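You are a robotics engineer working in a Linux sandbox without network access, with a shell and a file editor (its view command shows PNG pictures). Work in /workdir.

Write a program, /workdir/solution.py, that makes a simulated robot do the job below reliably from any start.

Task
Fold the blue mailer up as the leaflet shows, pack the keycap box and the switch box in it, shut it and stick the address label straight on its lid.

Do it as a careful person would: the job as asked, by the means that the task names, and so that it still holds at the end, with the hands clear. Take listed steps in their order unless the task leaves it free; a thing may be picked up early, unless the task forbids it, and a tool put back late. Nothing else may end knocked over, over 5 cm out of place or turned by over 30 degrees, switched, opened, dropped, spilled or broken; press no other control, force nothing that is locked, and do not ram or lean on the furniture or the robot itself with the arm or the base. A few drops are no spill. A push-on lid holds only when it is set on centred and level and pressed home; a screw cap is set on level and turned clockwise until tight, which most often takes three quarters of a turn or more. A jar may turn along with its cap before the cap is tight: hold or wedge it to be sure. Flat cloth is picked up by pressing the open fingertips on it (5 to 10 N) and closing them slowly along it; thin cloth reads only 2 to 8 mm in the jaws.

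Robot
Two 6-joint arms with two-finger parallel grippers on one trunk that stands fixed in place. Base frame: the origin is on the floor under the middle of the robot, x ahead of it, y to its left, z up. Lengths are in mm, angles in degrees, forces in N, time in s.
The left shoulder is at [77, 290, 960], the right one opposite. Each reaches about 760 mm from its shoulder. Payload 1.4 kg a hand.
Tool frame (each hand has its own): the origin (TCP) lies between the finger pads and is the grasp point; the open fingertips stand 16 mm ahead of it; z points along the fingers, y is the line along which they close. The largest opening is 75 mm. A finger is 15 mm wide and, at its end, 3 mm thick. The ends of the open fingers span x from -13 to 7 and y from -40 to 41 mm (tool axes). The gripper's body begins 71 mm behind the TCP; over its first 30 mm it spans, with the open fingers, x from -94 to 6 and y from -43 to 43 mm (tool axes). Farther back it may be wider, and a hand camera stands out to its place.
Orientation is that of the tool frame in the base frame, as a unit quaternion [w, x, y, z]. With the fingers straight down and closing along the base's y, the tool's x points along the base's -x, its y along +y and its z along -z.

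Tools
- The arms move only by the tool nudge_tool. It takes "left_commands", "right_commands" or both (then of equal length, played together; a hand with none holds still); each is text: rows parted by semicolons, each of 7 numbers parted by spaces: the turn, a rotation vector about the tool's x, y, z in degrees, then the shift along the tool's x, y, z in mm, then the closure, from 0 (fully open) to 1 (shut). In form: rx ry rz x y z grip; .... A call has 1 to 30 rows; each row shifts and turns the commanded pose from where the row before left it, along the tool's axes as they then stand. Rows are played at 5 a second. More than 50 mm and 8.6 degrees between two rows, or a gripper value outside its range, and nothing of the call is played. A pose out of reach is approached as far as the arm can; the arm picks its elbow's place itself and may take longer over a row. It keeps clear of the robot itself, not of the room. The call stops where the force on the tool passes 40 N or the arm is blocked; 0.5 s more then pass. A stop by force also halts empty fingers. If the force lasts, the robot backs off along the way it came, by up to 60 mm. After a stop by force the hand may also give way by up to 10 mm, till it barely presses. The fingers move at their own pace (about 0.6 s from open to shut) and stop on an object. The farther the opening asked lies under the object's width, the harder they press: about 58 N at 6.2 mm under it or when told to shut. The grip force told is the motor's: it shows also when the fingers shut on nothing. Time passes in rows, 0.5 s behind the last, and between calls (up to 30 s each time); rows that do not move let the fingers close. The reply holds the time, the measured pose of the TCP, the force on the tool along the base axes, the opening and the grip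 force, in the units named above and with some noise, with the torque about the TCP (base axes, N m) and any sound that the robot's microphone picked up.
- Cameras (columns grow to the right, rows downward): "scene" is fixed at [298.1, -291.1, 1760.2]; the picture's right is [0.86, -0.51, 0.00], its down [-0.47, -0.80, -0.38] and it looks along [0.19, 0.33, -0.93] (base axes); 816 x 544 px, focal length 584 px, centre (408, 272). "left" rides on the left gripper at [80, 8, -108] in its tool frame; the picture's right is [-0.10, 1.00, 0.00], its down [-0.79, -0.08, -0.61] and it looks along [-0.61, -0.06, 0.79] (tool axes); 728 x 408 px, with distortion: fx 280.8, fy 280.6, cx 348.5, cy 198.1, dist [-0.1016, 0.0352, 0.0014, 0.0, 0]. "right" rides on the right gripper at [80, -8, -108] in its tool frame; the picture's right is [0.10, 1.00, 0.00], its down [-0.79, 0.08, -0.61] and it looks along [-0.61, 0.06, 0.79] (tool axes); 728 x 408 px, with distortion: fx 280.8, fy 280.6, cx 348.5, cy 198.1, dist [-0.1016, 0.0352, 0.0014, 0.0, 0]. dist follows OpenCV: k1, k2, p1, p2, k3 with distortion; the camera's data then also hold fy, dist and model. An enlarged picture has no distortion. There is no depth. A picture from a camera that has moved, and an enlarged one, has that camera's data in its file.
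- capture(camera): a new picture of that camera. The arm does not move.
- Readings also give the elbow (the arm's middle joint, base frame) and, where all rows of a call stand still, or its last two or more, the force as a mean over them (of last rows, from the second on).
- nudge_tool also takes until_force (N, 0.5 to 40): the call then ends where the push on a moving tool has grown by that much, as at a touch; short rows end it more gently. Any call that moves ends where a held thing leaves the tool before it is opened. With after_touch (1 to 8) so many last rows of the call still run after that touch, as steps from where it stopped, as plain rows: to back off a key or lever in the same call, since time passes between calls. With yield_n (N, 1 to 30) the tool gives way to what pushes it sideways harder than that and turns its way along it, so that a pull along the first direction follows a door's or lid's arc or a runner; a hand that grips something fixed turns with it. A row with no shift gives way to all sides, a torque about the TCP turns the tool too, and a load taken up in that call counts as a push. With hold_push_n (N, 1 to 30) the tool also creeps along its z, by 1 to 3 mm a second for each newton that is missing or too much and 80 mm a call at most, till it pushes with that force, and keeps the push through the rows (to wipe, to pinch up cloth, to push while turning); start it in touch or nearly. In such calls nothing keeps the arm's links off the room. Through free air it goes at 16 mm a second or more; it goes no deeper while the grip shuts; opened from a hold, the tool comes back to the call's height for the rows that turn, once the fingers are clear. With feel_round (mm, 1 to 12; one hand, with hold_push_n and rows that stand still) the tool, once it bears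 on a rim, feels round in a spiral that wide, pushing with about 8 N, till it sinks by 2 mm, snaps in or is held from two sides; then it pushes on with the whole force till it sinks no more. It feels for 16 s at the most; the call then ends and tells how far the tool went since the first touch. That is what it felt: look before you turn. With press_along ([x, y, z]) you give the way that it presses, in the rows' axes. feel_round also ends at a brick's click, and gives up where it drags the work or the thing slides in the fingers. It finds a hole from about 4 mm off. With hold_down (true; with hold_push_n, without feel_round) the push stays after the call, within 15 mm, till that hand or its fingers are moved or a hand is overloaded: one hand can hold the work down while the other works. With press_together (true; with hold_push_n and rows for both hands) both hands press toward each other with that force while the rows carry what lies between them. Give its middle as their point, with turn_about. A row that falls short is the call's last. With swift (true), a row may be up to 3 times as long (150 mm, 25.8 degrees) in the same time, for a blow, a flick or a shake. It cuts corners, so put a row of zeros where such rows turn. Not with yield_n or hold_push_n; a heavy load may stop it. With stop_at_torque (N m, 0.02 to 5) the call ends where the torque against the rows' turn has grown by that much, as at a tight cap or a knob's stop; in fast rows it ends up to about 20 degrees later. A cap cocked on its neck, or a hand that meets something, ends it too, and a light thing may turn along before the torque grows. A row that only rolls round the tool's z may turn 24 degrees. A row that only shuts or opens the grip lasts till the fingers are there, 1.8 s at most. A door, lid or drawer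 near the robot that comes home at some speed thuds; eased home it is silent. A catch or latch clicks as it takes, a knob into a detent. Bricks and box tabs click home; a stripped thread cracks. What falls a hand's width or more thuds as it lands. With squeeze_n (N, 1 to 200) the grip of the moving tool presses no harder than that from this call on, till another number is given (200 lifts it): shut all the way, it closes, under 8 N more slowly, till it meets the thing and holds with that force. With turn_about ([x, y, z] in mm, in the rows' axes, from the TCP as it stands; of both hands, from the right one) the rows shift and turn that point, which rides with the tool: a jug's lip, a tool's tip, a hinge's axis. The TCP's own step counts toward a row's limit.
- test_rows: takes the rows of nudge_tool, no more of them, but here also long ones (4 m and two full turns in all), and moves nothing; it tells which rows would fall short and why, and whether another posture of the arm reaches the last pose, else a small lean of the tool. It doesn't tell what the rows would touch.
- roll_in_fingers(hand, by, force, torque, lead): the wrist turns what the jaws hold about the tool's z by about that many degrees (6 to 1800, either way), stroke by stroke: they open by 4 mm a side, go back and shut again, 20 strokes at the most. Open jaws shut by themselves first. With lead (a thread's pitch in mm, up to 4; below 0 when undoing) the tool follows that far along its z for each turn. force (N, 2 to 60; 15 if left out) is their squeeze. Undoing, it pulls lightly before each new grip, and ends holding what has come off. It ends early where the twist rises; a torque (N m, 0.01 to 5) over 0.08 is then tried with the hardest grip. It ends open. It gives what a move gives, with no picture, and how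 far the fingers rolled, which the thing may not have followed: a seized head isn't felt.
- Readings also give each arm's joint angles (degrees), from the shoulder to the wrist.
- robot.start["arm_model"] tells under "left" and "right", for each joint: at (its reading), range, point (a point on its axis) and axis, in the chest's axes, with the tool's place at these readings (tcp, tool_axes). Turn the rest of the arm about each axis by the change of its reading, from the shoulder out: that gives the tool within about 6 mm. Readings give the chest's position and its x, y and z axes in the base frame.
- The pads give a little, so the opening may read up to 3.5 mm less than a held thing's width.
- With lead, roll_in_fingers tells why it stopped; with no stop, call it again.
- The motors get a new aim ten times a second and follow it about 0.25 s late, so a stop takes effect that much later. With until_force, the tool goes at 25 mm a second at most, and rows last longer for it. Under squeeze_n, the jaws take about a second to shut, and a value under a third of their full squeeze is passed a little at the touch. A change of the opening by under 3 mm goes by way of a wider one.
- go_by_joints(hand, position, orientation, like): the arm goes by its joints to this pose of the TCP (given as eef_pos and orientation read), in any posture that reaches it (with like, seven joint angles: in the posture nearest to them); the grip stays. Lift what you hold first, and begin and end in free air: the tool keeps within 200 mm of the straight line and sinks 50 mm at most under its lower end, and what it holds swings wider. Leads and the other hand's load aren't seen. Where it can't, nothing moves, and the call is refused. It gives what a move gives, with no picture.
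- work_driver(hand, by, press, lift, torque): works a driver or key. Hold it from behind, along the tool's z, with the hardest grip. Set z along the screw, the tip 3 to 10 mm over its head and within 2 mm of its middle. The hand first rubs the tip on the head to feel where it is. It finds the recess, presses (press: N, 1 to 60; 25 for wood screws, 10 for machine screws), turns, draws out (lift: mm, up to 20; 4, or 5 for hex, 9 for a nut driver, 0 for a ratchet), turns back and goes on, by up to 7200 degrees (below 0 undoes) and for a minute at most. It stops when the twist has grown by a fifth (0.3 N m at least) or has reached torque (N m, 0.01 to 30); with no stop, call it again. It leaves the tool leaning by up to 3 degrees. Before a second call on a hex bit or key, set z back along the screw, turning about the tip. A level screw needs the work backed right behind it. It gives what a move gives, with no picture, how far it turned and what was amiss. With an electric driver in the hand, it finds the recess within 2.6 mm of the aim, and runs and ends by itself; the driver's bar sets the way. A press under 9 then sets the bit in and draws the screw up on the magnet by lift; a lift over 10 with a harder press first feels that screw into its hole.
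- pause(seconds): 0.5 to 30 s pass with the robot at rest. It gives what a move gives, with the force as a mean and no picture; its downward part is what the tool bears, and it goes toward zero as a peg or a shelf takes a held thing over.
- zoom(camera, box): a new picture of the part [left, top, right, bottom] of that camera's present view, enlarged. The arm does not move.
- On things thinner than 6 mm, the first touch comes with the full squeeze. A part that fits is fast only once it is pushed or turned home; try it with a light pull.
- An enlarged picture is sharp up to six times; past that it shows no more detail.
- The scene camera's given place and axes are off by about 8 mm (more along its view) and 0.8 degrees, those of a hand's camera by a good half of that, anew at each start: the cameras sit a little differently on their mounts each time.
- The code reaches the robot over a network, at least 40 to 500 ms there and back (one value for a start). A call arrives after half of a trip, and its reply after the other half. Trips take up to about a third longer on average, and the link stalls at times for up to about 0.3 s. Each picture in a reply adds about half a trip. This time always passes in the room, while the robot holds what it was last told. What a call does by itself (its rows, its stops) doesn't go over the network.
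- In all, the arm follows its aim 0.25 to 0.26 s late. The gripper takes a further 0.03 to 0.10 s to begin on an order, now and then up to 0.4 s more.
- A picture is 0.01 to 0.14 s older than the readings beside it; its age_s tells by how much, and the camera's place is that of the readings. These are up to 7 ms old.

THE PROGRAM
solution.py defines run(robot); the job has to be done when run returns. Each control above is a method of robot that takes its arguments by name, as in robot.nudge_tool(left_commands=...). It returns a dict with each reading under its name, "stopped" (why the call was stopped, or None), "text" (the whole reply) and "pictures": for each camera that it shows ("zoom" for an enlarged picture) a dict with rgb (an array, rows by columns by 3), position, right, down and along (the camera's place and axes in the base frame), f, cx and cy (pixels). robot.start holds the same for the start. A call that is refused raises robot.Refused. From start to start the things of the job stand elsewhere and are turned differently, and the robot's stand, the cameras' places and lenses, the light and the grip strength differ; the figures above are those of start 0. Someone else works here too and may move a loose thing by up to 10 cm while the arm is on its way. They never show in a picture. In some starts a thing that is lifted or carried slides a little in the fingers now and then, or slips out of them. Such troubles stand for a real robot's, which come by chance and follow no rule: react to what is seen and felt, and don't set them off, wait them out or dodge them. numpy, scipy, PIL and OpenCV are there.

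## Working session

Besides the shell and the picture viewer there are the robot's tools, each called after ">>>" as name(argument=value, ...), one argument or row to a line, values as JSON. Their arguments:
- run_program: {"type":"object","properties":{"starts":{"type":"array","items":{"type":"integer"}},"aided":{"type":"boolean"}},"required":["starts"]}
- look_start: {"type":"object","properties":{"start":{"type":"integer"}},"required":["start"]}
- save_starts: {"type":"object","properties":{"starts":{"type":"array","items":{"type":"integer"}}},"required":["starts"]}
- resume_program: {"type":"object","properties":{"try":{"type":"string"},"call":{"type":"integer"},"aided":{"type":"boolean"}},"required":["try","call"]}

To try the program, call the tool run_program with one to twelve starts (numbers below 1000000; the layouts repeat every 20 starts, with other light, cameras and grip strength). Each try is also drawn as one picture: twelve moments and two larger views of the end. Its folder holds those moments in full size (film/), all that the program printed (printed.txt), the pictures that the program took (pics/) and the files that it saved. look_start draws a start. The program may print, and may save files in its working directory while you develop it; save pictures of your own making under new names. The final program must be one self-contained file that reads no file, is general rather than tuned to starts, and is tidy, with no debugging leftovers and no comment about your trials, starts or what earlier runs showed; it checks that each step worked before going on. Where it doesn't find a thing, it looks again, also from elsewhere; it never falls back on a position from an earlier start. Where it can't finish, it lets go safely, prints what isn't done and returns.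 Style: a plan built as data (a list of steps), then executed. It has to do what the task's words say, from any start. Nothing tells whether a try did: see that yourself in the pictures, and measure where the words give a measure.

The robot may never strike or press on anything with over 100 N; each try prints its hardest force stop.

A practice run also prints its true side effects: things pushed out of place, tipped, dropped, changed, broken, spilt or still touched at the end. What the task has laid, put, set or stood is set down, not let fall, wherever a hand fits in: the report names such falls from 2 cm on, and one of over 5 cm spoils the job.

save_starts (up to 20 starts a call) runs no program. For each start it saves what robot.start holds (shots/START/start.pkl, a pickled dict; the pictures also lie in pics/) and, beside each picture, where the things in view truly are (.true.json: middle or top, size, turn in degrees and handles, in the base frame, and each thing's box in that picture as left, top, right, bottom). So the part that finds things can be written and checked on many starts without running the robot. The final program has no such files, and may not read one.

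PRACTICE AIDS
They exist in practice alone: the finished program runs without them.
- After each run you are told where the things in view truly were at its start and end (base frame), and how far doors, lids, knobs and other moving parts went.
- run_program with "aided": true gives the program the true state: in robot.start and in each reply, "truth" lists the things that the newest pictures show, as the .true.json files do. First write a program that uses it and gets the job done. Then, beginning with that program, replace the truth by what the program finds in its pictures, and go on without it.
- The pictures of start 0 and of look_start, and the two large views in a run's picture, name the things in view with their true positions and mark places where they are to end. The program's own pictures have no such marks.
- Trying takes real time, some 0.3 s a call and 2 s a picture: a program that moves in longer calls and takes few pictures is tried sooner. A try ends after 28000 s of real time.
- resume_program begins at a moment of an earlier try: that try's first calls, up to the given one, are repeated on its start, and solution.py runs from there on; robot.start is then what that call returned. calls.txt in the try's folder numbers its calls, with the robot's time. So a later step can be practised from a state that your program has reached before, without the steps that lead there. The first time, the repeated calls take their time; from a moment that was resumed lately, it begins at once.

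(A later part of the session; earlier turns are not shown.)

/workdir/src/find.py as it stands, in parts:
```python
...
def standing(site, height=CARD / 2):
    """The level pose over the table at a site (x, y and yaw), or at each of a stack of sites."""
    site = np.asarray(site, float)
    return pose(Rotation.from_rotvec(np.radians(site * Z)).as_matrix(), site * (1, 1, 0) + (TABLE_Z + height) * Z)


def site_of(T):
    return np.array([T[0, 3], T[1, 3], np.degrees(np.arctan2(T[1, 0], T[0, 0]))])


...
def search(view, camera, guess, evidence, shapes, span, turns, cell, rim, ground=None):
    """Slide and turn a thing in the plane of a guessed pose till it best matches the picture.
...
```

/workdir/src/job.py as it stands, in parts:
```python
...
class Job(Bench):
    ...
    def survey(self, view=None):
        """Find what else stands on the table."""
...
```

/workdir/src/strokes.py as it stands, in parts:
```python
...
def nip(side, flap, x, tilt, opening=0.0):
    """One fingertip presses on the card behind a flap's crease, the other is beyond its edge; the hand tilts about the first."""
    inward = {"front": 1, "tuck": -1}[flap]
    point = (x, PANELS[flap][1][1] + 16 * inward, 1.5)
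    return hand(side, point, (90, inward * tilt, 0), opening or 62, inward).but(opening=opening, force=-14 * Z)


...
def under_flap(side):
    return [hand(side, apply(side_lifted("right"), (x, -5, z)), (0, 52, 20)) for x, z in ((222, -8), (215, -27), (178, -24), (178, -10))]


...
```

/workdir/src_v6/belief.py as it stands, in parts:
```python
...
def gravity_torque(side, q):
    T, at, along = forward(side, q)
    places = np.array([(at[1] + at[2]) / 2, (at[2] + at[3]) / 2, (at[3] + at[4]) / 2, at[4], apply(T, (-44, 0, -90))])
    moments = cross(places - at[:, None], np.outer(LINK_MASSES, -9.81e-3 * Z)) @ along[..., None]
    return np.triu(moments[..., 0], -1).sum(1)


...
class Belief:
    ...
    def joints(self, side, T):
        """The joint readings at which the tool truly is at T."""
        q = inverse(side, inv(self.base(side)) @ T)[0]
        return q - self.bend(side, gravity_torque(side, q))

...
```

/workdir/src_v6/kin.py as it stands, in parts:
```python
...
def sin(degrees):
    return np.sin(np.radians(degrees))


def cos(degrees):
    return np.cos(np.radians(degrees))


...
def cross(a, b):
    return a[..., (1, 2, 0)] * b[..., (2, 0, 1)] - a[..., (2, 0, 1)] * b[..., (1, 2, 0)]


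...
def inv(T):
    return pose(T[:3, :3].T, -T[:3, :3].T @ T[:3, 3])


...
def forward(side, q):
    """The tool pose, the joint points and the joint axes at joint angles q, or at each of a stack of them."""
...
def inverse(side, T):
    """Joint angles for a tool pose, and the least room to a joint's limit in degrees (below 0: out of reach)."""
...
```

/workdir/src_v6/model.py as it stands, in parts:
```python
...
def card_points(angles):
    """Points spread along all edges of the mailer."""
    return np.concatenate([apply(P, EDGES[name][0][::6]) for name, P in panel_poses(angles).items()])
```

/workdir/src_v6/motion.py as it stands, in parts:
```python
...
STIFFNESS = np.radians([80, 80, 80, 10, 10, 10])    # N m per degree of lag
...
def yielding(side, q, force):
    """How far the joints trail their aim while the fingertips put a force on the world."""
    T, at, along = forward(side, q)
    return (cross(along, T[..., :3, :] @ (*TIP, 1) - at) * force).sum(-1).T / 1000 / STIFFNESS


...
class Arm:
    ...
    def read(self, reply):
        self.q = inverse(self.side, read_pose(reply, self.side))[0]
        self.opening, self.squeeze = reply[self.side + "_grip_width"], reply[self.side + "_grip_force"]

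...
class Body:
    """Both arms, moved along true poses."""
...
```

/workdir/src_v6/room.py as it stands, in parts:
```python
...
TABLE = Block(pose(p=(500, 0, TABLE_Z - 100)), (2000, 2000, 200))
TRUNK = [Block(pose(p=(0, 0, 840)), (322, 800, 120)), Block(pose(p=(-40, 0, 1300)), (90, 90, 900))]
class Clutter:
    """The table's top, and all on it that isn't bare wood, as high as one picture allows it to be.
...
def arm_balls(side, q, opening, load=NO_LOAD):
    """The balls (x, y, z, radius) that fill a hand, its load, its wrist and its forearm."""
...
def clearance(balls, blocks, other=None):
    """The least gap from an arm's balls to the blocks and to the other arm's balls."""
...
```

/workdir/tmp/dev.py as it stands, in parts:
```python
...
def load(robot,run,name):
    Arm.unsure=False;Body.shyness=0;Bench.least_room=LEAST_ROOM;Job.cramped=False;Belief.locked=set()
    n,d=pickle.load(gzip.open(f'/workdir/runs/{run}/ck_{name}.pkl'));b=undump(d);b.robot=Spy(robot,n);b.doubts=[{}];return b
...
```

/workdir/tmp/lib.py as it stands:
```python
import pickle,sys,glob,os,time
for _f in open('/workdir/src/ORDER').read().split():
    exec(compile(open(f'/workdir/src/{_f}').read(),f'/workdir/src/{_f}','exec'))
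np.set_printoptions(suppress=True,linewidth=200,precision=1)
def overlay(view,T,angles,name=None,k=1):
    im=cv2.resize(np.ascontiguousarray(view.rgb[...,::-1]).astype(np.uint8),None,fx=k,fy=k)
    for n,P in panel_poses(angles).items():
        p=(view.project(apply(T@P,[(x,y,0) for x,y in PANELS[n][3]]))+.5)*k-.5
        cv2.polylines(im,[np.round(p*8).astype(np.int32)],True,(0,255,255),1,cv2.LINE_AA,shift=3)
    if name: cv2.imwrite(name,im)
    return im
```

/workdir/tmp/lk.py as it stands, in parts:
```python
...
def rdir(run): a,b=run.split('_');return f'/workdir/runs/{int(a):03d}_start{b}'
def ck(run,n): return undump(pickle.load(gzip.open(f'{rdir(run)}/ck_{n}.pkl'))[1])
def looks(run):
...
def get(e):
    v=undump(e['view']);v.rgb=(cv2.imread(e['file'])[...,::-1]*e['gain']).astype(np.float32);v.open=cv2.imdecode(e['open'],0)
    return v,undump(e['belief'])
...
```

View /workdir/tmp/a.png

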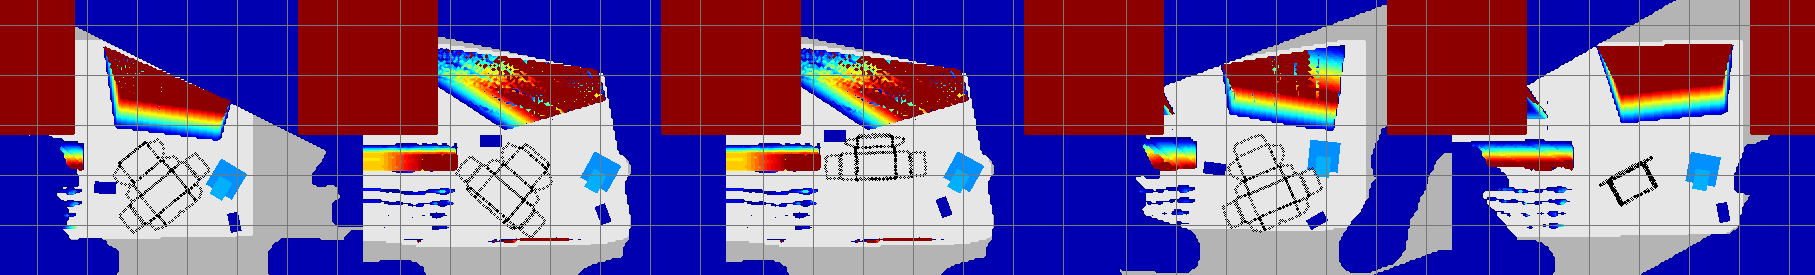

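```bash
cd /workdir && B=131 W=200 SKIP='pinch' TO=20 ./show 13 49 | head -100; python3 - <<'E'
exec(open('/workdir/tmp/lk.py').read())
E=looks('131_49');last=None
for k,e in E.items():
    t=e['truth'].get('label feeder');s=e['truth'].get('switch box')
    cur=(t and (t['centre'],t['yaw']))
    if t and cur!=last: print(k,cur,s and (s['centre'],s['yaw']));last=cur
import json
S={}
for f in glob.glob('/workdir/shots/*/pics/*scene.true.json'):
    for t in json.load(open(f))['things']:
        if 'mailer' not in t['name']: S.setdefault(t['name'],[]).append((t.get('centre') or t.get('top'),t.get('size')))
for n,v in S.items():
    if v[0][0] and v[0][0][2]>758: print(n,len(v),np.min([x[0] for x in v],0),np.max([x[0] for x in v],0),v[0][1])
E
```

```text
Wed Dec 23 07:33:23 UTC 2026
=== runs/131_start49
## 13 pack the keycap box call 318 t 708.8 cpu 96
  320 r 131-6 366,162,-53 err 0,-1,-1 lid=-2/1 RT=83/89 RI=96/91
   site 320,115,-76 16
  328 s 125-7 323,114,-75 err 4,-1,-0 front=84/87 RT=83/89 RI=96/91
  333 l 108-19 323,114,-75 err 4,-2,-0 RT=83/89
   site 365,25,-60 16
  340 s 126-8 367,27,-61 err 4,-0,0 RI=96/91
  354 l 115-5 367,27,-61 err 4,-0,0 RT=83/89
  358 l 148-3 365,28,-62 err 3,0,-0 lid=-5/1 RT=83/89
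## 14 pack the switch box call 359 t 778.9 cpu 102
TROUBLE 14 Trouble("the switch box isn't between the jaws") ['pack:self.pick_box(name, side, frame, lean)', 'pick_box:raise Trouble(f"the {name} isn\'t between']
  395 s 173-3 363,27,-62 err 1,-1,-0 
TROUBLE 14 Trouble("the switch box isn't where it was") ['pack:side, frame, lean = self.grip_for(name, ', 'grip_for:self.slide_box(name, lambda sites: rooms', 'slide_box:self.approach_box(name, hold.s
  409 s 168-4 363,27,-62 err 1,-1,-0 
TROUBLE 14 Trouble("the switch box isn't where it was") ['pack:side, frame, lean = self.grip_for(name, ', 'grip_for:self.slide_box(name, lambda sites: rooms', 'slide_box:self.approach_box(name, hold.s
  423 s 167-5 363,27,-62 err 1,-1,-0 
  456 l 147-8 363,27,-62 err 1,-1,0 front=86/86 lid=-3/1 RT=83/89 RI=96/91
  460 l 154-7 361,27,-63 err -1,-1,-1 lid=-5/-1 RT=83/89
## 15 fold the tuck flap over call 461 t 964.0 cpu 127
   chose (-48,'left')
  463 l 137-13 361,26,-62 err -1,-2,-0 lid=-6/-1 RT=83/89
   site 365,40,-77 16
  470 s 115-7 363,36,-78 err 1,-1,-1 RT=83/89 RI=96/91
  473 r 78-2 363,36,-78 err 1,-1,-1 RT=83/89
  479 s 112-8 361,34,-78 err 0,-2,-0 lid=15/14 RT=83/88 RI=96/91
  485 r 60-4 360,35,-80 err 2,-2,-0 lid=5/4 tuck=64/62 RT=83/88 RI=96/91
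## 16 fold the right wing in call 485 t 1007.6 cpu 129
   chose (-48,30)
  487 l 158-6 358,34,-80 err 0,-3,-0 RT=83/88
   site 425,10,-80 14
  495 s 109-4 422,8,-81 err 1,-0,0 tuck=61 RI=96/91
  498 l 78-4 422,8,-81 err 1,-0,0 lid=8/4
  503 r 32-3 421,7,-80 err -0,0,1 lid=7/2 RT=83/88 RI=96/91
  511 l UNSEEN 139-0 425,10,-80 err 0,1,1 lid=3/2 RW=94/95 RT=83/88 RI=96/91
  512 s 222-6 425,7,-80 err -0,-2,1 tuck=59/60 RT=83/88 RI=96/91
## 17 fold the left wing in call 512 t 1058.4 cpu 136
   chose (57,57)
  514 r 109-0 425,7,-80 err -0,-2,1 RT=83/88 RI=96/91
   site 470,-35,-88 16
  522 s 183-3 466,-31,-87 err 1,-2,-0 RT=83/88 RI=96/91
  525 l 59-2 466,-31,-87 err -0,-1,-0 TILT 2 RT=83/88 RI=96/91
   ! 529 ['stopped in row 7 (left hand): the held thing left the tool; the commanded pose is now the measured one']
  533 r UNSEEN 91-0 477,-43,-89 err -1,-2,-0 LW=95/78 RT=83/88 RI=96/91
   RESET 534 right [ 0.3 -0.8 -0.7  0.5  0.7  1.3]
  537 s 219-21 478,-42,-89 err -0,-1,-0 LW=78/78 RT=83/88
  539 r 171-6 479,-43,-89 err 1,-2,-0 tuck=56/58 RT=83/88
TROUBLE 17 Trouble('the wing sprang back') ['fold_wing:self.confirm(other, [wing], 84, 120, "th', 'confirm:raise Trouble(complaint)']
   RESET 542 left [ 0.1  0.3 -0.5  0.3  1.2  1. ]
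  547 s 218-21 478,-42,-89 err -0,-1,-0 LW=96 RT=83/88 RI=96/91
## 18 shut the lid call 547 t 1121.7 cpu 141
   chose ('left',)
  549 l 134-7 478,-42,-89 err -0,-1,-0 LW=97/78 RT=83/88
   site 380,25,-59 16
  553 s 132-13 386,23,-59 err 1,-1,-0 LW=97/78 RW=98 RT=83/88 RI=96/91
  556 l 46-0 386,23,-59 err 1,-1,-0 LW=97/78 RT=83/88
  563 l 81-8 349,3,-61 err 4,1,0 lid=14/12 tuck=75/77 LW=89/78 LT=83/95 LI=96/84 RT=83/88
TROUBLE 18 Trouble("the lid isn't shut") ['shut:raise Trouble("the lid isn\'t shut")']
  568 s 122-13 346,1,-61 err 1,-1,-0 tuck=67 LW=87/78 LT=83/95 RT=83/88
   chose ('left',)
  570 l 124-7 346,1,-61 err -2,2,-0 lid=16/12 tuck=67/77 LW=87/78 LT=83/95 LI=96/84 RT=83/88
   site 365,40,-76 16
  577 s 98-19 366,30,-76 err -0,2,-0 lid=12/10 tuck=69/77 LW=87/78 LT=83/95 LI=96/84 RW=95 RI=96/91
  580 l 65-1 366,30,-76 err -0,1,1 LW=87/78 LT=83/95 LI=96/84 RT=83/88
  587 l UNSEEN 5-41 366,30,-76 err 40,13,1 tuck=71/79 LW=87/75 LT=83/95 LI=96/84 RT=83/88
  589 s 90-33 332,24,-82 err 3,-1,0 front=83/86 lid=89 tuck=89/74 LW=87/75 LT=83/95 LI=96/84
## 19 take the label call 591 t 1247.9 cpu 165
   chose ((90,15,40),('right',-45,10))
  595 l UNSEEN 6-173 332,24,-82 err -47,110,4 lid=91/17 LW=95/74 LT=83/95 LI=96/84 RT=83/88
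  596 l UNSEEN 16-157 332,24,-82 err -47,110,4 lid=91/17 LW=95/74 LT=83/95 LI=96/84 RT=83/88
TROUBLE 19 Trouble("the mailer isn't where it was") ['take_label:self.bring(label_work(*self.labelling))', 'bring:self.shift(work, site.place)', 'shift:return move(handle, work)']
  601 s 127-20 380,-87,-86 err 1,-1,0 tuck=88/79 RT=83/88 RI=96/91
   chose ((110,0,40),('left',-45,40))
  604 r UNSEEN 5-142 380,-87,-86 err -2,-119,-11 lid=91/13 tuck=88/79 LW=95/73 LT=83/95 RT=83/88 RI=96/91
  605 r UNSEEN 4-140 380,-87,-86 err -2,-119,-11 lid=91/13 tuck=88/79 LW=95/73 LT=83/95 RT=83/88 RI=96/91
TROUBLE 19 Trouble("the mailer isn't where it was") ['take_label:self.bring(label_work(*self.labelling))', 'bring:self.shift(work, site.place)', 'shift:return move(handle, work)']
  610 s 97-43 385,32,-75 err 3,0,-0 tuck=88/79 LW=95/73 LT=83/95 LI=96/85
   chose ((90,15,40),('right',-45,10))
  613 l UNSEEN 0-172 385,32,-75 err -51,57,4 lid=91/19 tuck=88/119 LW=95/73 LT=83/95 LI=96/85 RT=83/88
  614 l UNSEEN 15-142 385,32,-75 err -51,57,4 lid=91/19 tuck=88/119 LW=95/73 LT=83/95 LI=96/85 RT=83/88
TROUBLE 19 Trouble("the mailer isn't where it was") ['take_label:self.bring(label_work(*self.labelling))', 'bring:self.shift(work, site.place)', 'shift:return move(handle, work)']
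  619 s UNSEEN 64-49 440,-21,-83 err 4,0,-2 LW=95/73 RT=83/88
TROUBLE 19 Trouble("the mailer can't be made out") ['recover:raise Trouble("the mailer can\'t be made ']
  623 s UNSEEN 63-54 440,-21,-79 err 4,0,2 LW=95/73 RT=83/88
TROUBLE 19 Trouble("the mailer can't be made out") ['recover:raise Trouble("the mailer can\'t be made ']
  624 peek failed 440,-21,-79 err 4,0,2 LW=95/73 RT=83/88
3 ([425.0, -252.0, 777.0], -101.0) ([251.0, -333.0, 748.0], 101.0)
224 ([416.0, -276.0, 777.0], -87.0) ([251.0, -333.0, 748.0], 101.0)
240 ([413.0, -283.0, 777.0], -83.0) ([251.0, -333.0, 748.0], 101.0)
263 ([410.0, -291.0, 777.0], -77.0) ([251.0, -333.0, 748.0], 101.0)
address label 20 [ 354. -292.  815.] [623. -73. 815.] [56.0, 80.0, 0.0]
label feeder 9 [ 390. -253.  777.] [ 663. -130.  777.] [120.0, 118.0, 75.0]
```

```bash
cd /workdir && B=131 W=200 TO=13 ./show 8 49 | head -70; sed -n '/^class Fit/,/^def /p' src/vision.py; python3 - <<'E'
exec(open('/workdir/tmp/lk.py').read())
E=looks('131_49')
print([(k,e['truth']['label feeder']['yaw']) for k,e in E.items() if 'label feeder' in e['truth'] and 150<k<330])
b=ck('131_49',10);print(site_of(b.things['feeder'].T))
E
```

```text
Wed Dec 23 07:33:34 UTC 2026
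=== runs/131_start49
## 8 raise the back wall call 148 t 319.2 cpu 31
   chose ((0,32,22),3,'left')
   site 380,55,-80 14
  150 s 141-4 375,53,-80 err 1,-3,1 back=54/57 lid=6/2 tuck=47/48 RFE=0/-7
  152 r 123-24 375,52,-80 err -0,-4,1 lid=6/2 RFE=0/-7
  160 l 174-5 379,54,-80 err 4,-2,1 front=79/83 back=84/80 lid=3/4 tuck=6/12 RFE=0/-7
## 9 fold the left ears in call 160 t 352.6 cpu 34
  163 r UNSEEN 65-14 379,54,-80 err 4,-2,1 front=79/83 back=84/80 tuck=6/12 LFE=0/-7 RFE=0/-7
     right pinch 168 aim 42,-53,30 is 44,-55,29 lag [-0.2 -0.3 -0.4  0.1 -0.5 -0.2] w 2.5 F 1,1,0
   site 500,-35,-65 8
  170 s 178-8 499,-31,-65 err 1,-2,0 TILT 2 front=86/84 back=78/79 tuck=11 LFE=0/-7 RFE=0/-7
  173 l 86-11 499,-31,-65 err 2,-0,0 LFE=0/-7 RFE=0/-7
  178 l 44-2 500,-31,-65 err 2,1,0 LFE=90 RFE=0/-7
  184 r 189-7 500,-35,-66 err -0,-1,0 back=66/67 LFE=96/96 LBE=98/98 RFE=0/-7
## 10 fold the right ears in call 184 t 409.9 cpu 41
  187 l 98-3 499,-36,-66 err -1,-2,0 RFE=0/-7
     left pinch 191 aim -42,-53,30 is -43,-53,29 lag [ 0.1 -0.3  0.7 -0.2  0.1 -0.2] w 2.2 F 2,-1,1
   site 425,85,-66 7
  193 s 206-6 427,80,-67 err 1,-2,0 RFE=0/-7
   site 440,85,-67 8
  195 s 203-6 439,85,-66 err 1,-2,-0 RFE=0/-7
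  198 r 97-0 439,85,-66 err 2,-3,-0 RFE=0/-7
  203 r 35-2 439,86,-66 err 2,-3,-0 RFE=90/96
  209 l UNSEEN 206-2 438,87,-66 err 0,-2,-0 RFE=90/95 RBE=92/90
  211 s 354-5 438,86,-66 err -0,-3,-0 RFE=96/95
## 11 fold the left side call 211 t 473.9 cpu 52
   chose (57,)
  213 l 118-1 437,86,-66 err -1,-3,-0 
     left pinch 218 aim -42,-53,30 is -42,-53,31 lag [-0.1 -0.5  0.5  0.3 -0.1 -0.2] w 2.5 F 1,-0,1
   site 305,-80,-126 1
  221 s UNSEEN 11-277 305,-80,-126 err -90,-66,-25 TILT 8 front=86/82
   site 305,-80,-126 1
  224 r UNSEEN 4-72 305,-80,-126 err -51,-64,-37 front=86/78
  225 r UNSEEN 14-68 305,-80,-126 err -51,-64,-37 front=86/78
TROUBLE 11 Trouble("the mailer isn't where it was") ['fold_side:self.bring(work(lean), lid_hold(other, l', 'bring:self.take_hold(hold)', 'take_hold:self.approach(hold.side, hold.way)']
  231 s 340-1 356,-19,-89 err 0,-3,-0 front=79/78
   chose (57,)
  233 l 86-0 356,-19,-89 err 0,-3,-0 
     left pinch 235 aim -42,-53,30 is -39,-50,30 lag [ 0.2  0.2  0.1 -0.2  0.5  0.5] w 2.3 F -2,2,1
   site 335,-80,-127 6
  237 s UNSEEN 9-307 335,-80,-127 err -61,-56,-21 TILT 7 front=86/86
  240 r UNSEEN 81-59 335,-80,-127 err -46,-58,-24 front=86/82
     right pinch 244 aim 56,92,101 is 56,93,101 lag [-0.1  0.2 -0.  -0.  -0.2 -0.2] w 0.0 F 1,-1,0
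TROUBLE 11 Trouble("the right hand didn't get hold of the card") ['fold_side:self.bring(work(lean), lid_hold(other, l', 'bring:self.take_hold(hold)', 'take_hold:self.close_on(hold)']
  251 s 395-3 381,-24,-103 err -0,-2,0 front=83
   chose (57,)
  253 l 91-0 381,-24,-103 err -0,-2,0 
     left pinch 258 aim -42,-53,30 is -40,-52,31 lag [ 0.1 -0.7 -0.   0.1 -0.3 -0.2] w 2.5 F 1,-1,-0
   site 320,-95,-125 4
  260 s 262-1 317,-95,-125 err 0,-0,-0 front=87/85
   site 317,-95,-125 4
  263 r 101-3 317,-95,-125 err 0,-0,1 
     right pinch 268 aim 56,90,102 is 57,87,100 lag [ 0.   0.4 -0.1  0.1  0.4 -0.2] w 2.0 F -0,-1,0
     left pinch 278 aim -76,16,21 is -75,24,28 lag [-0.2 -0.5  0.9  1.9 -0.6  0.1] w 8.5 F 2,-2,0
     left pinch 279 aim -76,16,21 is -76,24,28 lag [-0.  -0.5  0.8  2.  -0.5  0.1] w 9.4 F 1,-2,-1
   ! 280 ['heard: click']
  284 l 83-2 325,-99,-127 err 2,1,0 front=83/82 back=90/90 lid=-0/1 LFE=90/90 LBE=90/89 LO=90/90 LT=83/84 LI=96/95
## 12 fold the right side call 284 t 632.8 cpu 85
   chose (57,)
  286 l 115-11 325,-99,-127 err 2,1,0 tuck=10/-0
     left pinch 289 aim -42,-53,30 is -43,-54,29 lag [ 0.2 -0.1  0.3  0.1  0.2  0. ] w 2.4 F 0,1,-0
   site 365,160,-52 5
  292 s 239-3 365,152,-53 err 0,-2,0 front=86/87 tuck=1
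   site 365,160,-53 8
  294 s 242-0 365,162,-52 err 0,-1,-0 RBE=89
  297 l 87-4 365,162,-52 err 0,-2,-0 
     left pinch 302 aim -56,50,109 is -54,50,111 lag [-0.1 -0.4 -0.1 -0.1 -0.1 -0.2] w 2.1 F -1,0,0
     right pinch 312 aim 77,16,21 is 76,20,28 lag [-0.1 -0.2  0.7  0.8 -0.3 -0.9] w 8.4 F 3,2,-1
class Fit:
    """How many edge samples were found in a picture, and how many clash with it: they lie on bare wood or amid the blue."""

    def __init__(self, view, pixels, normals, found):
        self.found, self.clashes = found.sum(), 0
        if not found.all():
            line = view.sample(pixels[~found, None] + np.arange(-6, 7, 3)[:, None] * normals[~found, None])
            self.clashes = (is_wood(line[:, :2]).all(1) | is_blue(line).all(1)).sum()
        self.good = self.found >= max(30, min(0.5 * len(found), 5.5 * self.clashes))
        self.wrong = self.clashes > max(30, self.found)
        self.score = self.found - 2 * self.clashes


def fit_outline(view, model, x, reaches):
[(170, -101.0), (224, -87.0), (225, -87.0), (230, -87.0), (231, -87.0), (240, -83.0), (250, -83.0), (251, -83.0), (263, -77.0)]
[ 424.8 -252.3 -101. ]
```

```bash
cd /workdir && cat tmp/mklay.py; sed -n '/^def card_points/,/^$/p;/^def edge_samples/,/^$/p' src/model.py; grep -n "EDGES" src/model.py; python3 - <<'E'
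exec(open('/workdir/tmp/lk.py').read())
print(len(card_points({})))
S={}
for run in '131_49 131_48 131_42 131_55 131_41 131_72'.split():
  for k,e in looks(run).items():
    for n,t in e['truth'].items():
        if 'mailer' not in n and t.get('size'): S.setdefault(n,[]).append((t.get('centre') or t.get('top'),t.get('size')))
for n,v in S.items():
    if v[0][0] and v[0][0][2]>755: print(n,len(v),np.min([x[0] for x in v],0),np.max([x[0] for x in v],0),v[0][1])
E
```

```text
exec(open("/workdir/tmp/lk.py").read());Body.shyness=0;os.makedirs('/workdir/tmp/lay',exist_ok=True);done={}
for d in sorted(glob.glob(f'/workdir/runs/*_start*/ck_4.pkl'))[::-1]:
    r,n=map(int,re.search(r'(\d+)_start(\d+)',d).groups());run=f'{r}_{n}'
    if n%20 in done or not os.path.exists(d.replace('ck_4','ck_3')): continue
    b=ck(run,4);E=looks(run);c=pickle.load(gzip.open(f'{rdir(run)}/ck_3.pkl'))[0]
    v,B=get(E[[k for k in E if k>c and E[k]['view'][2]['name']=='scene'][0]])
    old=dict(b.things);b.things={};b.belief,keep=B,b.belief;b.survey(v);b.belief=keep
    for k in old:
        if k!='clutter': b.things[k]=old[k]
    pickle.dump({'site':b.belief.get('mailer'),**{k:v.__dict__ for k,v in b.things.items()}},open(f'/workdir/tmp/lay/{n%20}.pkl','wb'));print(run,''.join(k[0] for k in b.things),end='; ')
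    g=np.mgrid[850:100:-3,550:-550:-3,745:746].transpose(1,2,3,0)[:,:,0].astype(float)
    im=np.full(g.shape[:2]+(3,),255,np.uint8);im[b.things['clutter'].support(g)>0]=(150,200,220)
    im[b.things['clutter'].distance(g)<1]=(0,0,200);im[b.things['clutter'].distance(g+(0,0,40))<1]=(0,0,100)
    for k,t in b.things.items():
        if k!='clutter': im[t.distance(g)<0]=(0,150,0)
    for bl in panel_blocks(b.belief.mailer(),{}): im[bl.distance(g)<3]=(200,80,0)
    cv2.putText(im,str(n%20),(170,245),0,.6,(0,0,0),2);done[n%20]=im
montage([done[k] for k in sorted(done)],320,5)
def edge_samples(outline, step=5.0):
    """Pairs of points on both faces along an anticlockwise outline, the edge's direction, and whether it is a cut."""
    points, tangents = [], []
    for a, b in zip(np.array(outline), np.roll(outline, -1, axis=0)):
        count = max(1, round(np.linalg.norm(b - a) / step))
        for s in (np.arange(count) + 0.5) / count:
            for z in (-CARD / 2, CARD / 2):
                points.append([*(a + s * (b - a)), z])
                tangents.append([*unit(b - a), 0])
    return np.array(points), np.array(tangents), panel_at(points + np.cross(tangents, (0, 0, 1))) == 255

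def card_points(angles):
    """Points spread along all edges of the mailer."""
    return np.concatenate([apply(P, EDGES[name][0][::6]) for name, P in panel_poses(angles).items()])
82:EDGES = {name: edge_samples(panel[3]) for name, panel in PANELS.items()}
87:    return np.concatenate([apply(P, EDGES[name][0][::6]) for name, P in panel_poses(angles).items()])
338
address label 717 [ 353. -300.  798.] [623.  72. 870.] [56.0, 80.0, 0.0]
label feeder 142 [ 390. -291.  777.] [ 663. -152.  777.] [120.0, 118.0, 75.0]
processor 71 [ 445. -615.  757.] [ 595. -465.  757.] [38.0, 38.0, 6.0]
leaflet 57 [666. -33. 873.] [881. 166. 873.] [420.0, 193.0, 265.0]
processor cooler 6 [ 555. -515.  761.] [ 555. -465.  761.] [52.0, 104.0, 42.0]
```

```bash
cd /workdir && cat > tmp/lf.py <<'E'
exec(open("/workdir/tmp/lk.py").read());Body.shyness=0
got={}
def ll(self,filled):
    blobs = ndimage.label(filled[0])[0]
    rows, columns = np.nonzero(blobs == np.bincount(blobs[:, self.HALF - 25:self.HALF + 25].ravel(), minlength=2)[1:].argmax() + 1)
    c=[]
    for turn in range(-40,41):
        d=rows*cos(turn)+columns*sin(turn);c.append((d-np.percentile(d,1)<1).sum())
    got['c']=np.array(c)
Clutter.lean_leaflet=ll
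for d in sorted(glob.glob(f'/workdir/runs/1[123][19]_start*/ck_4.pkl')):
    r,n=map(int,re.search(r'(\d+)_start(\d+)',d).groups());run=f'{r}_{n}'
    if not os.path.exists(d.replace('ck_4','ck_3')): continue
    b=ck(run,4);E=looks(run);c=pickle.load(gzip.open(f'{rdir(run)}/ck_3.pkl'))[0]
    v,B=get(E[[k for k in E if k>c and E[k]['view'][2]['name']=='scene'][0]])
    b.things={};b.belief=B;b.survey(v);t=[e['truth']['leaflet'] for e in E.values() if 'leaflet' in e['truth']]
    c=got['c'];print(run,n%20,t and (t[0]['centre'],t[0]['yaw']),'best',c.argmax()-40,c.max(),'in22',c[18:63].argmax()-22,c[18:63].max())
E
python3 tmp/lf.py | sort -k2,2n
```

```text
119_20 0 [] best -5 76 in22 -5 76
131_80 0 [] best -3 79 in22 -3 79
129_21 1 ([744.0, 165.0, 873.0], -81.0) best -11 73 in22 -11 73
131_41 1 ([744.0, 166.0, 873.0], -81.0) best -9 71 in22 -9 71
129_22 2 [] best 6 78 in22 6 78
131_42 2 ([666.0, 74.0, 873.0], -97.0) best 8 72 in22 8 72
119_23 3 [] best 3 76 in22 3 76
129_43 3 [] best 2 74 in22 2 74
119_24 4 [] best -5 73 in22 -5 73
129_44 4 [] best -4 75 in22 -4 75
119_25 5 [] best 2 69 in22 2 69
131_65 5 [] best 3 71 in22 3 71
119_26 6 ([770.0, 114.0, 873.0], -94.0) best 2 74 in22 2 74
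129_27 7 ([716.0, 77.0, 873.0], -102.0) best 14 75 in22 14 75
129_28 8 [] best -17 74 in22 -17 74
131_48 8 ([732.0, 5.0, 873.0], -74.0) best 33 97 in22 -16 82
129_29 9 ([724.0, -125.0, 873.0], -85.0) best -6 77 in22 -6 77
131_49 9 [] best -6 77 in22 -6 77
119_30 10 ([792.0, 103.0, 873.0], -87.0) best -3 74 in22 -3 74
119_31 11 [] best -18 81 in22 -18 81
131_51 11 [] best -20 77 in22 -20 77
119_32 12 ([881.0, 108.0, 873.0], -88.0) best -3 72 in22 -3 72
131_72 12 ([881.0, 108.0, 873.0], -88.0) best -2 73 in22 -2 73
119_33 13 ([717.0, 127.0, 873.0], -85.0) best -6 70 in22 -6 70
129_34 14 ([746.0, 122.0, 873.0], -90.0) best -1 75 in22 -1 75
129_35 15 [] best 10 68 in22 10 68
131_55 15 ([700.0, -33.0, 873.0], -100.0) best 9 73 in22 9 73
119_36 16 [] best -13 75 in22 -13 75
129_56 16 [] best -11 76 in22 -11 76
119_37 17 [] best 9 69 in22 9 69
131_57 17 ([748.0, -75.0, 873.0], -97.0) best 7 77 in22 7 77
119_38 18 [] best 6 74 in22 6 74
129_58 18 [] best 6 76 in22 6 76
129_39 19 ([699.0, 197.0, 873.0], -98.0) best 8 78 in22 8 78
131_39 19 ([699.0, 197.0, 873.0], -98.0) best 7 78 in22 7 78
131_59 19 ([701.0, 197.0, 873.0], -98.0) best 8 77 in22 8 77
```

```bash
cd /workdir && B=131 W=170 TO=14 ./show 12 39 | cut -c1-170 | grep -v "aim 77,16,11" | head -100; B=131 W=170 TO=13 ./show 11 41 | head -60
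```

```text
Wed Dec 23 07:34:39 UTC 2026
=== runs/131_start39
## 12 fold the right side call 254 t 573.9 cpu 58
   chose (-48,)
  257 r 163-0 354,37,-119 err 2,-3,-1 tuck=3/-1
     right pinch 262 aim 42,-53,30 is 41,-53,30 lag [ 0.1  0.3  0.6 -0.3 -0.1  0.3] w 2.3 F 0,-0,1
   site 320,220,-59 16
  264 s 116-2 320,218,-59 err 2,-2,0 lid=-3/1
  267 l 89-0 320,218,-59 err 2,-2,0 tuck=0
     left pinch 271 aim -56,50,109 is -56,50,110 lag [ 0.1 -0.2 -0.8  0.7  0.3 -0.6] w 2.3 F 0,-0,-0
     right pinch 281 aim 77,16,21 is 77,19,19 lag [ 0.3 -1.2  0.6  0.1  0.4 -1.8] w 2.4 F 4,4,-1
TROUBLE 12 Trouble("the side's tab didn't click home") ['fold_side:self.press_home(side)', 'press_home:raise Trouble("the side\'s tab didn\'t cli']
  289 s 332-5 321,216,-57 err 2,-3,-0 RFE=92 RT=3 RI=3
   chose (-48,)
  291 l 215-4 321,216,-57 err 2,-3,-0 
     left pinch 296 aim -56,51,109 is -57,53,108 lag [-0.1  0.2 -0.3  0.6  0.3 -0.6] w 2.5 F 1,-0,2
   site 320,235,-57 16
  298 s 304-4 318,232,-57 err 3,-3,-0 
     right pinch 308 aim 76,16,21 is 77,17,19 lag [ 0.1 -1.   0.3  0.1  0.  -1.4] w 2.1 F 3,3,0
TROUBLE 12 Trouble("the side's tab didn't click home") ['fold_side:self.press_home(side)', 'press_home:raise Trouble("the side\'s tab didn\'t cli']
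  316 s 325-4 319,231,-56 err 2,-3,-0 
   chose (-48,)
  318 l 205-7 319,231,-56 err 2,-3,-0 
     left pinch 322 aim -56,51,109 is -56,51,109 lag [-0.   0.4 -0.7  0.8 -0.5 -0.6] w 2.1 F 1,-1,1
   site 319,231,-56 16
     right pinch 332 aim 76,16,21 is 78,21,30 lag [ 0.1 -0.1  0.7 -0.2 -0.6 -0.1] w 9.0 F 2,3,1
     right pinch 333 aim 76,16,21 is 78,21,30 lag [ 0.1 -0.1  0.7 -0.2 -0.6 -0.1] w 9.0 F 2,2,1
     right pinch 334 aim 76,16,21 is 78,21,30 lag [ 0.1 -0.1  0.7 -0.2 -0.6 -0.1] w 9.0 F 2,0,1
     right pinch 335 aim 76,16,21 is 78,21,30 lag [ 0.1 -0.1  0.7 -0.2 -0.5 -0. ] w 9.0 F 1,2,-0
     right pinch 337 aim 76,16,11 is 79,22,29 lag [ 0.2  1.1  0.5  0.  -0.8  0.3] w 9.1 F -1,-1,3
     right pinch 339 aim 76,16,21 is 80,16,24 lag [ 0.1  1.3  0.2 -1.2 -0.3  0.1] w 8.4 F -1,-2,3
     right pinch 340 aim 76,16,21 is 80,16,24 lag [ 0.1  1.3  0.1 -1.1 -0.2  0.2] w 9.1 F -2,-3,3
   ! 341 ['heard: click']
  345 r 85-13 318,228,-57 err 3,-3,-2 back=90/86 RO=90/90 RT=83/89 RI=96/90
## 13 pack the keycap box call 345 t 768.8 cpu 80
  349 r 86-10 318,229,-56 err 3,-2,-1 back=90/86 lid=-5/1 RT=83/89 RI=96/90
     right pinch 354 aim 42,-53,30 is 43,-54,29 lag [ 0.2 -1.   0.2 -0.1 -0.2 -0.1] w 2.1 F -1,-1,0
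   site 380,85,-86 16
  357 s 134-3 377,87,-86 err 2,-2,-1 back=90/86 lid=-5/1 RT=83/89 RI=96/90
     left pinch 367 aim -0,-10,6 is -2,-10,4 lag [ 0.1 -0.7 -0.1  0.6 -0.4 -0. ] w 45.1 F 6,-1,0
  370 l 130-4 377,87,-86 err 2,-1,-1 back=90/86 lid=-5/1 RT=83/89
  374 l 175-8 377,89,-87 err 3,-2,-0 lid=-7/1 RT=83/89 RI=96/90
## 14 pack the switch box call 375 t 824.8 cpu 83
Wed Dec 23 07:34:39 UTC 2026
=== runs/131_start41
## 11 fold the left side call 229 t 516.1 cpu 48
   chose (57,)
  231 l 148-0 363,208,-76 err -0,2,0 
     left pinch 236 aim -42,-53,30 is -44,-51,30 lag [ 0.8 -0.1 -0.5  0.2  0.1  0.6] w 2.4 F 2,-1,1
   site 395,130,-83 2
  239 s 230-10 396,132,-83 err 0,1,-0 front=85/85 RBE=90/89
   site 396,132,-83 2
  242 r 65-3 396,132,-83 err 0,1,-0 
     right pinch 247 aim 56,87,102 is 57,85,91 lag [-0.1 -0.2 -0.6  0.6 -0.1 -0.2] w 2.4 F 4,1,0
   ! 250 ['stopped in row 7 (left hand): the force on the tool passed its limit at 40 N (the readings are from after the stop); the commanded pose is now the measured one
TROUBLE 11 Stopped('the left arm was stopped (stopped in row 7 (left hand): the force on the tool passed its limit at 40 N (the readings are from after the stop); the com
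   RESET 254 left [ 0.5  0.  -0.6  0.7  0.4  0.4]
   RESET 257 right [ 0.3 -0.4  0.8  0.3  0.6  0.5]
  261 s 389-7 399,132,-84 err 0,0,0 front=82/82
   chose (57,)
  263 r 67-6 400,133,-84 err 1,1,0 
     right pinch 268 aim 56,86,103 is 57,82,94 lag [-0.1  0.1 -0.7  0.2 -0.1 -0. ] w 2.2 F -2,-2,-1
   site 400,133,-84 0
   ! 271 ['stopped in row 8 (left hand): the force on the tool passed its limit at 40 N (the readings are from after the stop); the commanded pose is now the measured one
TROUBLE 11 Stopped('the left arm was stopped (stopped in row 8 (left hand): the force on the tool passed its limit at 40 N (the readings are from after the stop); the com
   RESET 275 left [-0.2 -0.6 -0.9  0.8  0.3 -0.3]
   RESET 278 right [-0.2 -0.5  0.   1.2  0.6  0.5]
  282 s 391-7 403,133,-84 err 0,1,1 
   chose (57,)
  284 r 73-1 403,133,-85 err 0,1,0 
     right pinch 289 aim 56,84,104 is 57,83,103 lag [ 0.1  0.7 -0.1 -0.4 -0.  -0.2] w 2.3 F -2,-1,1
   site 403,133,-85 1
   ! 292 ['stopped in row 8 (left hand): the force on the tool passed its limit at 40 N (the readings are from after the stop); the commanded pose is now the measured one
TROUBLE 11 Stopped('the left arm was stopped (stopped in row 8 (left hand): the force on the tool passed its limit at 40 N (the readings are from after the stop); the com
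   RESET 296 left [-0.8 -0.5 -0.1 -0.  -0.2 -0.9]
   RESET 299 right [ 0.6 -0.5  0.3  0.8  0.7  1.2]
  303 s 392-6 405,133,-85 err 0,1,1 
   chose (57,)
  305 r 76-5 405,133,-85 err 0,1,1 
     right pinch 310 aim 56,82,104 is 56,81,106 lag [-0.1 -0.5 -0.8  0.4 -0.  -0.4] w 2.1 F -1,-1,-2
   site 405,133,-85 0
     left pinch 320 aim -76,16,21 is -78,17,21 lag [-0.2 -0.8  0.2  1.5 -1.2 -0.8] w 8.2 F 2,-2,-2
     left pinch 321 aim -76,16,21 is -78,16,21 lag [-0.3 -0.7  0.2  1.2 -1.1 -0.6] w 9.0 F 2,-1,-3
   ! 322 ['heard: click']
  326 l 82-9 405,135,-86 err -0,3,0 back=90/83 lid=0/5 LFE=90/89 LBE=90/89 LO=90/90 LT=83/79 LI=96/101
## 12 fold the right side call 326 t 715.5 cpu 87
   chose (-48,)
  329 r 79-21 405,133,-86 err 0,1,0 back=90/83 lid=-0/5
     right pinch 334 aim 42,-53,30 is 42,-52,30 lag [ 0.1 -0.6 -0.3  0.7  0.1  0. ] w 2.3 F 0,-0,1
   site 335,250,-63 12
  336 s 149-12 340,248,-64 err 1,0,0 back=90/83 lid=-7/5 tuck=10 LI=96/101
  339 l 55-4 340,248,-64 err 1,0,0 front=85/85 back=90/83 lid=-6/5 tuck=10/5 LT=83/78
     left pinch 341 aim -56,50,109 is -55,49,110 lag [-0.  -0.6  0.5 -0.6 -0.5  0.2] w 1.8 F 1,2,0
     right pinch 351 aim 77,16,21 is 75,22,30 lag [-0.1 -0.3  0.4  0.8 -0.6 -0.2] w 8.6 F 2,2,-1
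     right pinch 352 aim 77,16,21 is 75,22,30 lag [-0.  -0.3  0.4  0.9 -0.6 -0.1] w 9.2 F 2,4,-0
   ! 353 ['heard: click', 'stopped in row 7 (right hand): the arm was blocked; the commanded pose is now the measured one']
  357 r 70-10 332,248,-64 err -1,3,-0 back=90/83 lid=0/5 LT=83/78 RFE=90/89 RO=90/90 RT=83/84 RI=96/95
## 13 pack the keycap box call 357 t 784.5 cpu 96
```

```bash
cd /workdir && sed -n '/^JOINT/,$p' src/kin.py; grep -h -B3 "passed its limit\|was blocked" runs/131_start72/log.txt | cut -c1-150; cat > tmp/fr.py <<'E'
exec(open("/workdir/tmp/lk.py").read());Body.shyness=0
def amp(side,q):
    T,at,al=forward(side,q);J=np.r_[cross(al,T[:3,3]-at).T/1000,al.T]
    tf=STIFFNESS*(np.array([0.25, 0.2, 0.5, 0.5, 0.53, 0.47]) + (0, 0.06, 0, 0, 0, 0) * np.abs(gravity_torque(side, q)))
    A=np.linalg.inv(J.T)[:3]*tf
    return max(np.linalg.norm(A@s) for s in itertools.product((-1,1),repeat=6))
def show(l,b,side,aims,site):
    for a in aims:
        q=b.belief.joints(side,standing(site)@a.T);led=q+yielding(side,q,standing(site)[:3,:3]@a.force)
        print(l,q,'amp',round(amp(side,q)),round(amp(side,led)),'room',round(inverse(side,forward(side,q)[0])[1]),{n[:4]:round(clearance(arm_balls(side,inverse(side,standing(site)@a.T)[0],a.opening),[t])) for n,t in {**b.things,'trunk':TRUNK[0],'table':TABLE}.items()})
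if sys.argv[0].endswith('fr.py'):
    b=ck('131_41',11);show('41',b,'left',under_flap('left'),(396,132,-83))
    b=ck('131_48',6);show('48',b,'left',[nip('left','tuck',-25,t) for t in(-5,20,40)],(316,196,-130))
    b=ck('131_39',12);show('39',b,'right',under_flap('right'),(320,218,-59))
E
python3 tmp/fr.py
```

```text
JOINT_RANGE = np.array([[-148, 173], [-88, 118], [2, 175], [-88, 88], [2, 178], [-118, 118]], float)
FOOT = {side: np.array([60.0, 300 * s, 960]) for side, s in SIGN.items()}
X, Y, Z = np.eye(3)


def forward(side, q):
    """The tool pose, the joint points and the joint axes at joint angles q, or at each of a stack of them."""
    s = SIGN[side]
    swing, shoulder, elbow, wrist, yaw, roll = np.radians(q).T[..., None]
    out = np.cos(swing) * X - s * np.sin(swing) * Y
    across = cross(Z, out)
    pitches = np.array([shoulder, shoulder + elbow, shoulder + elbow + wrist])
    ahead, below = np.sin(pitches) * out + np.cos(pitches) * Z, np.cos(pitches) * out - np.sin(pitches) * Z
    at = np.cumsum([FOOT[side] + 0 * out, 20 * out, 264 * ahead[0], 245 * ahead[1] - 60 * below[1], 74 * ahead[2], 0 * out], 0)
    z = np.sin(yaw) * ahead[2] - s * np.cos(yaw) * across
    x = np.cos(roll) * below[2] - s * np.sin(roll) * cross(z, below[2])
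    along = np.array([0 * out - s * Z, across, across, across, -s * below[2], -s * z])
    return pose(np.stack([x, cross(z, x), z], -1), at[4] + 44 * x + 166.3 * z), at, along


def inverse(side, T):
    """Joint angles for a tool pose, and the least room to a joint's limit in degrees (below 0: out of reach)."""
    s = SIGN[side]
    x, z = T[..., :3, 0], T[..., :3, 2]
    wrist = T[..., :3, 3] - 44 * x - 166.3 * z - FOOT[side]
    bearing = np.arctan2(wrist[..., 1], wrist[..., 0])
    out = np.cos(bearing)[..., None] * X + np.sin(bearing)[..., None] * Y
    pitch = np.arctan2((z * out).sum(-1), z[..., 2]) % (2 * np.pi)
    r, h = (wrist * out).sum(-1) - 20 - 74 * np.sin(pitch), wrist[..., 2] - 74 * np.cos(pitch)
    upper, fore, kink = 264.0, np.hypot(60, 245), np.arctan2(60, 245)
    cosine = (r * r + h * h - upper ** 2 - fore ** 2) / (2 * upper * fore)
    bend = np.arccos(cosine.clip(-1, 1))
    shoulder = np.arctan2(r, h) - np.arctan2(fore * np.sin(bend), upper + fore * np.cos(bend))
    below = np.cos(pitch)[..., None] * out - np.sin(pitch)[..., None] * Z
    roll = np.arctan2((cross(below, x) * z).sum(-1), (below * x).sum(-1))
    yaw = np.arccos((s * cross(z, out)[..., 2]).clip(-1, 1))
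    q = np.degrees([-s * bearing, shoulder, bend + kink, pitch - shoulder - bend - kink, yaw, -s * roll]).T
    stretch = np.degrees(bend) - 12 - 100 * np.maximum(cosine - 1, 0)
    return q, np.minimum(stretch, range_room(q))


def range_room(q):
    return np.minimum(q - JOINT_RANGE[:, 0], JOINT_RANGE[:, 1] - q).min(-1)


def read_pose(reply, side):
    w, x, y, z = reply[side + "_orientation"]
    return pose(Rotation.from_quat([x, y, z, w]).as_matrix(), reply[side + "_eef_pos"])
     right pinch 109 aim 25,212,21 is 33,201,-4 lag [ 0.4  2.6  1.9  1.9 -4.8  1.9] w 0.0 F 3,1,8
  111 r UNSEEN 32-85 339,25,-129 err -9,2,-1 tuck=6/0 LFE=0/-11
  113 s 235-0 336,19,-129 err -12,-4,-1 tuck=-1/0
   ! 115 ['stopped in row 7 (right hand): the force on the tool passed its limit at 40 N (the readings are from after the stop); the commanded pose is
TROUBLE 6 Stopped('the right arm was stopped (stopped in row 7 (right hand): the force on the tool passed its limit at 40 N (the readings are from aft
--
     right pinch 168 aim 25,212,21 is 30,214,11 lag [ 1.2  3.5  2.9  1.5 -6.9  2.5] w 41.8 F 5,0,11
  170 r UNSEEN 46-59 344,14,-130 err -10,-4,1 tuck=8/31
  171 s 242-0 342,13,-131 err -12,-5,-0 tuck=34/31
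   ! 173 ['stopped in row 7 (right hand): the force on the tool passed its limit at 40 N (the readings are from after the stop); the commanded pose is
TROUBLE 6 Stopped('the right arm was stopped (stopped in row 7 (right hand): the force on the tool passed its limit at 40 N (the readings are from aft
41 [-37.4  34.4 121.6  28.6  36.3 -27.9] amp 7 7 room 34 {'keyc': 75, 'swit': 485, 'feed': 418, 'labe': 473, 'clut': 3, 'trun': 56, 'tabl': 46}
41 [-36.8  37.7 122.6  23.5  36.3 -27. ] amp 7 7 room 34 {'keyc': 66, 'swit': 481, 'feed': 414, 'labe': 470, 'clut': 3, 'trun': 57, 'tabl': 26}
41 [-30.6  34.6 130.3  10.   35.8 -16.1] amp 7 7 room 34 {'keyc': 52, 'swit': 446, 'feed': 377, 'labe': 434, 'clut': 4, 'trun': 61, 'tabl': 23}
41 [-30.1  31.5 130.6  12.1  35.8 -15.4] amp 7 7 room 34 {'keyc': 63, 'swit': 444, 'feed': 375, 'labe': 430, 'clut': 4, 'trun': 61, 'tabl': 36}
48 [ 40.3  64.1  56.9  60.7  90.9 -93.1] amp 14 14 room 25 {'keyc': 131, 'swit': 203, 'feed': 70, 'labe': 101, 'clut': 56, 'trun': 158, 'tabl': 0}
48 [ 40.1  41.1 102.3  13.2  90.5 -92.9] amp 7 7 room 25 {'keyc': 117, 'swit': 206, 'feed': 86, 'labe': 112, 'clut': 93, 'trun': 176, 'tabl': 13}
48 [ 39.9  35.2 126.6 -25.3  90.3 -92.5] amp 6 6 room 26 {'keyc': 107, 'swit': 208, 'feed': 108, 'labe': 125, 'clut': 105, 'trun': 103, 'tabl': 21}
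39 [24.8 53.4 85.  18.1 38.9 13.7] amp 9 9 room 37 {'keyc': 281, 'swit': 139, 'feed': 27, 'labe': 34, 'clut': 79, 'trun': 181, 'tabl': 46}
39 [25.2 56.  85.5 14.7 39.  14.4] amp 9 9 room 37 {'keyc': 276, 'swit': 129, 'feed': 21, 'labe': 32, 'clut': 72, 'trun': 180, 'tabl': 26}
39 [29.8 55.4 88.5  7.4 41.  20.7] amp 9 9 room 39 {'keyc': 250, 'swit': 127, 'feed': 46, 'labe': 64, 'clut': 79, 'trun': 161, 'tabl': 23}
39 [30.  53.4 88.7  8.8 41.2 21.1] amp 9 9 room 39 {'keyc': 249, 'swit': 133, 'feed': 59, 'labe': 71, 'clut': 86, 'trun': 159, 'tabl': 36}
```

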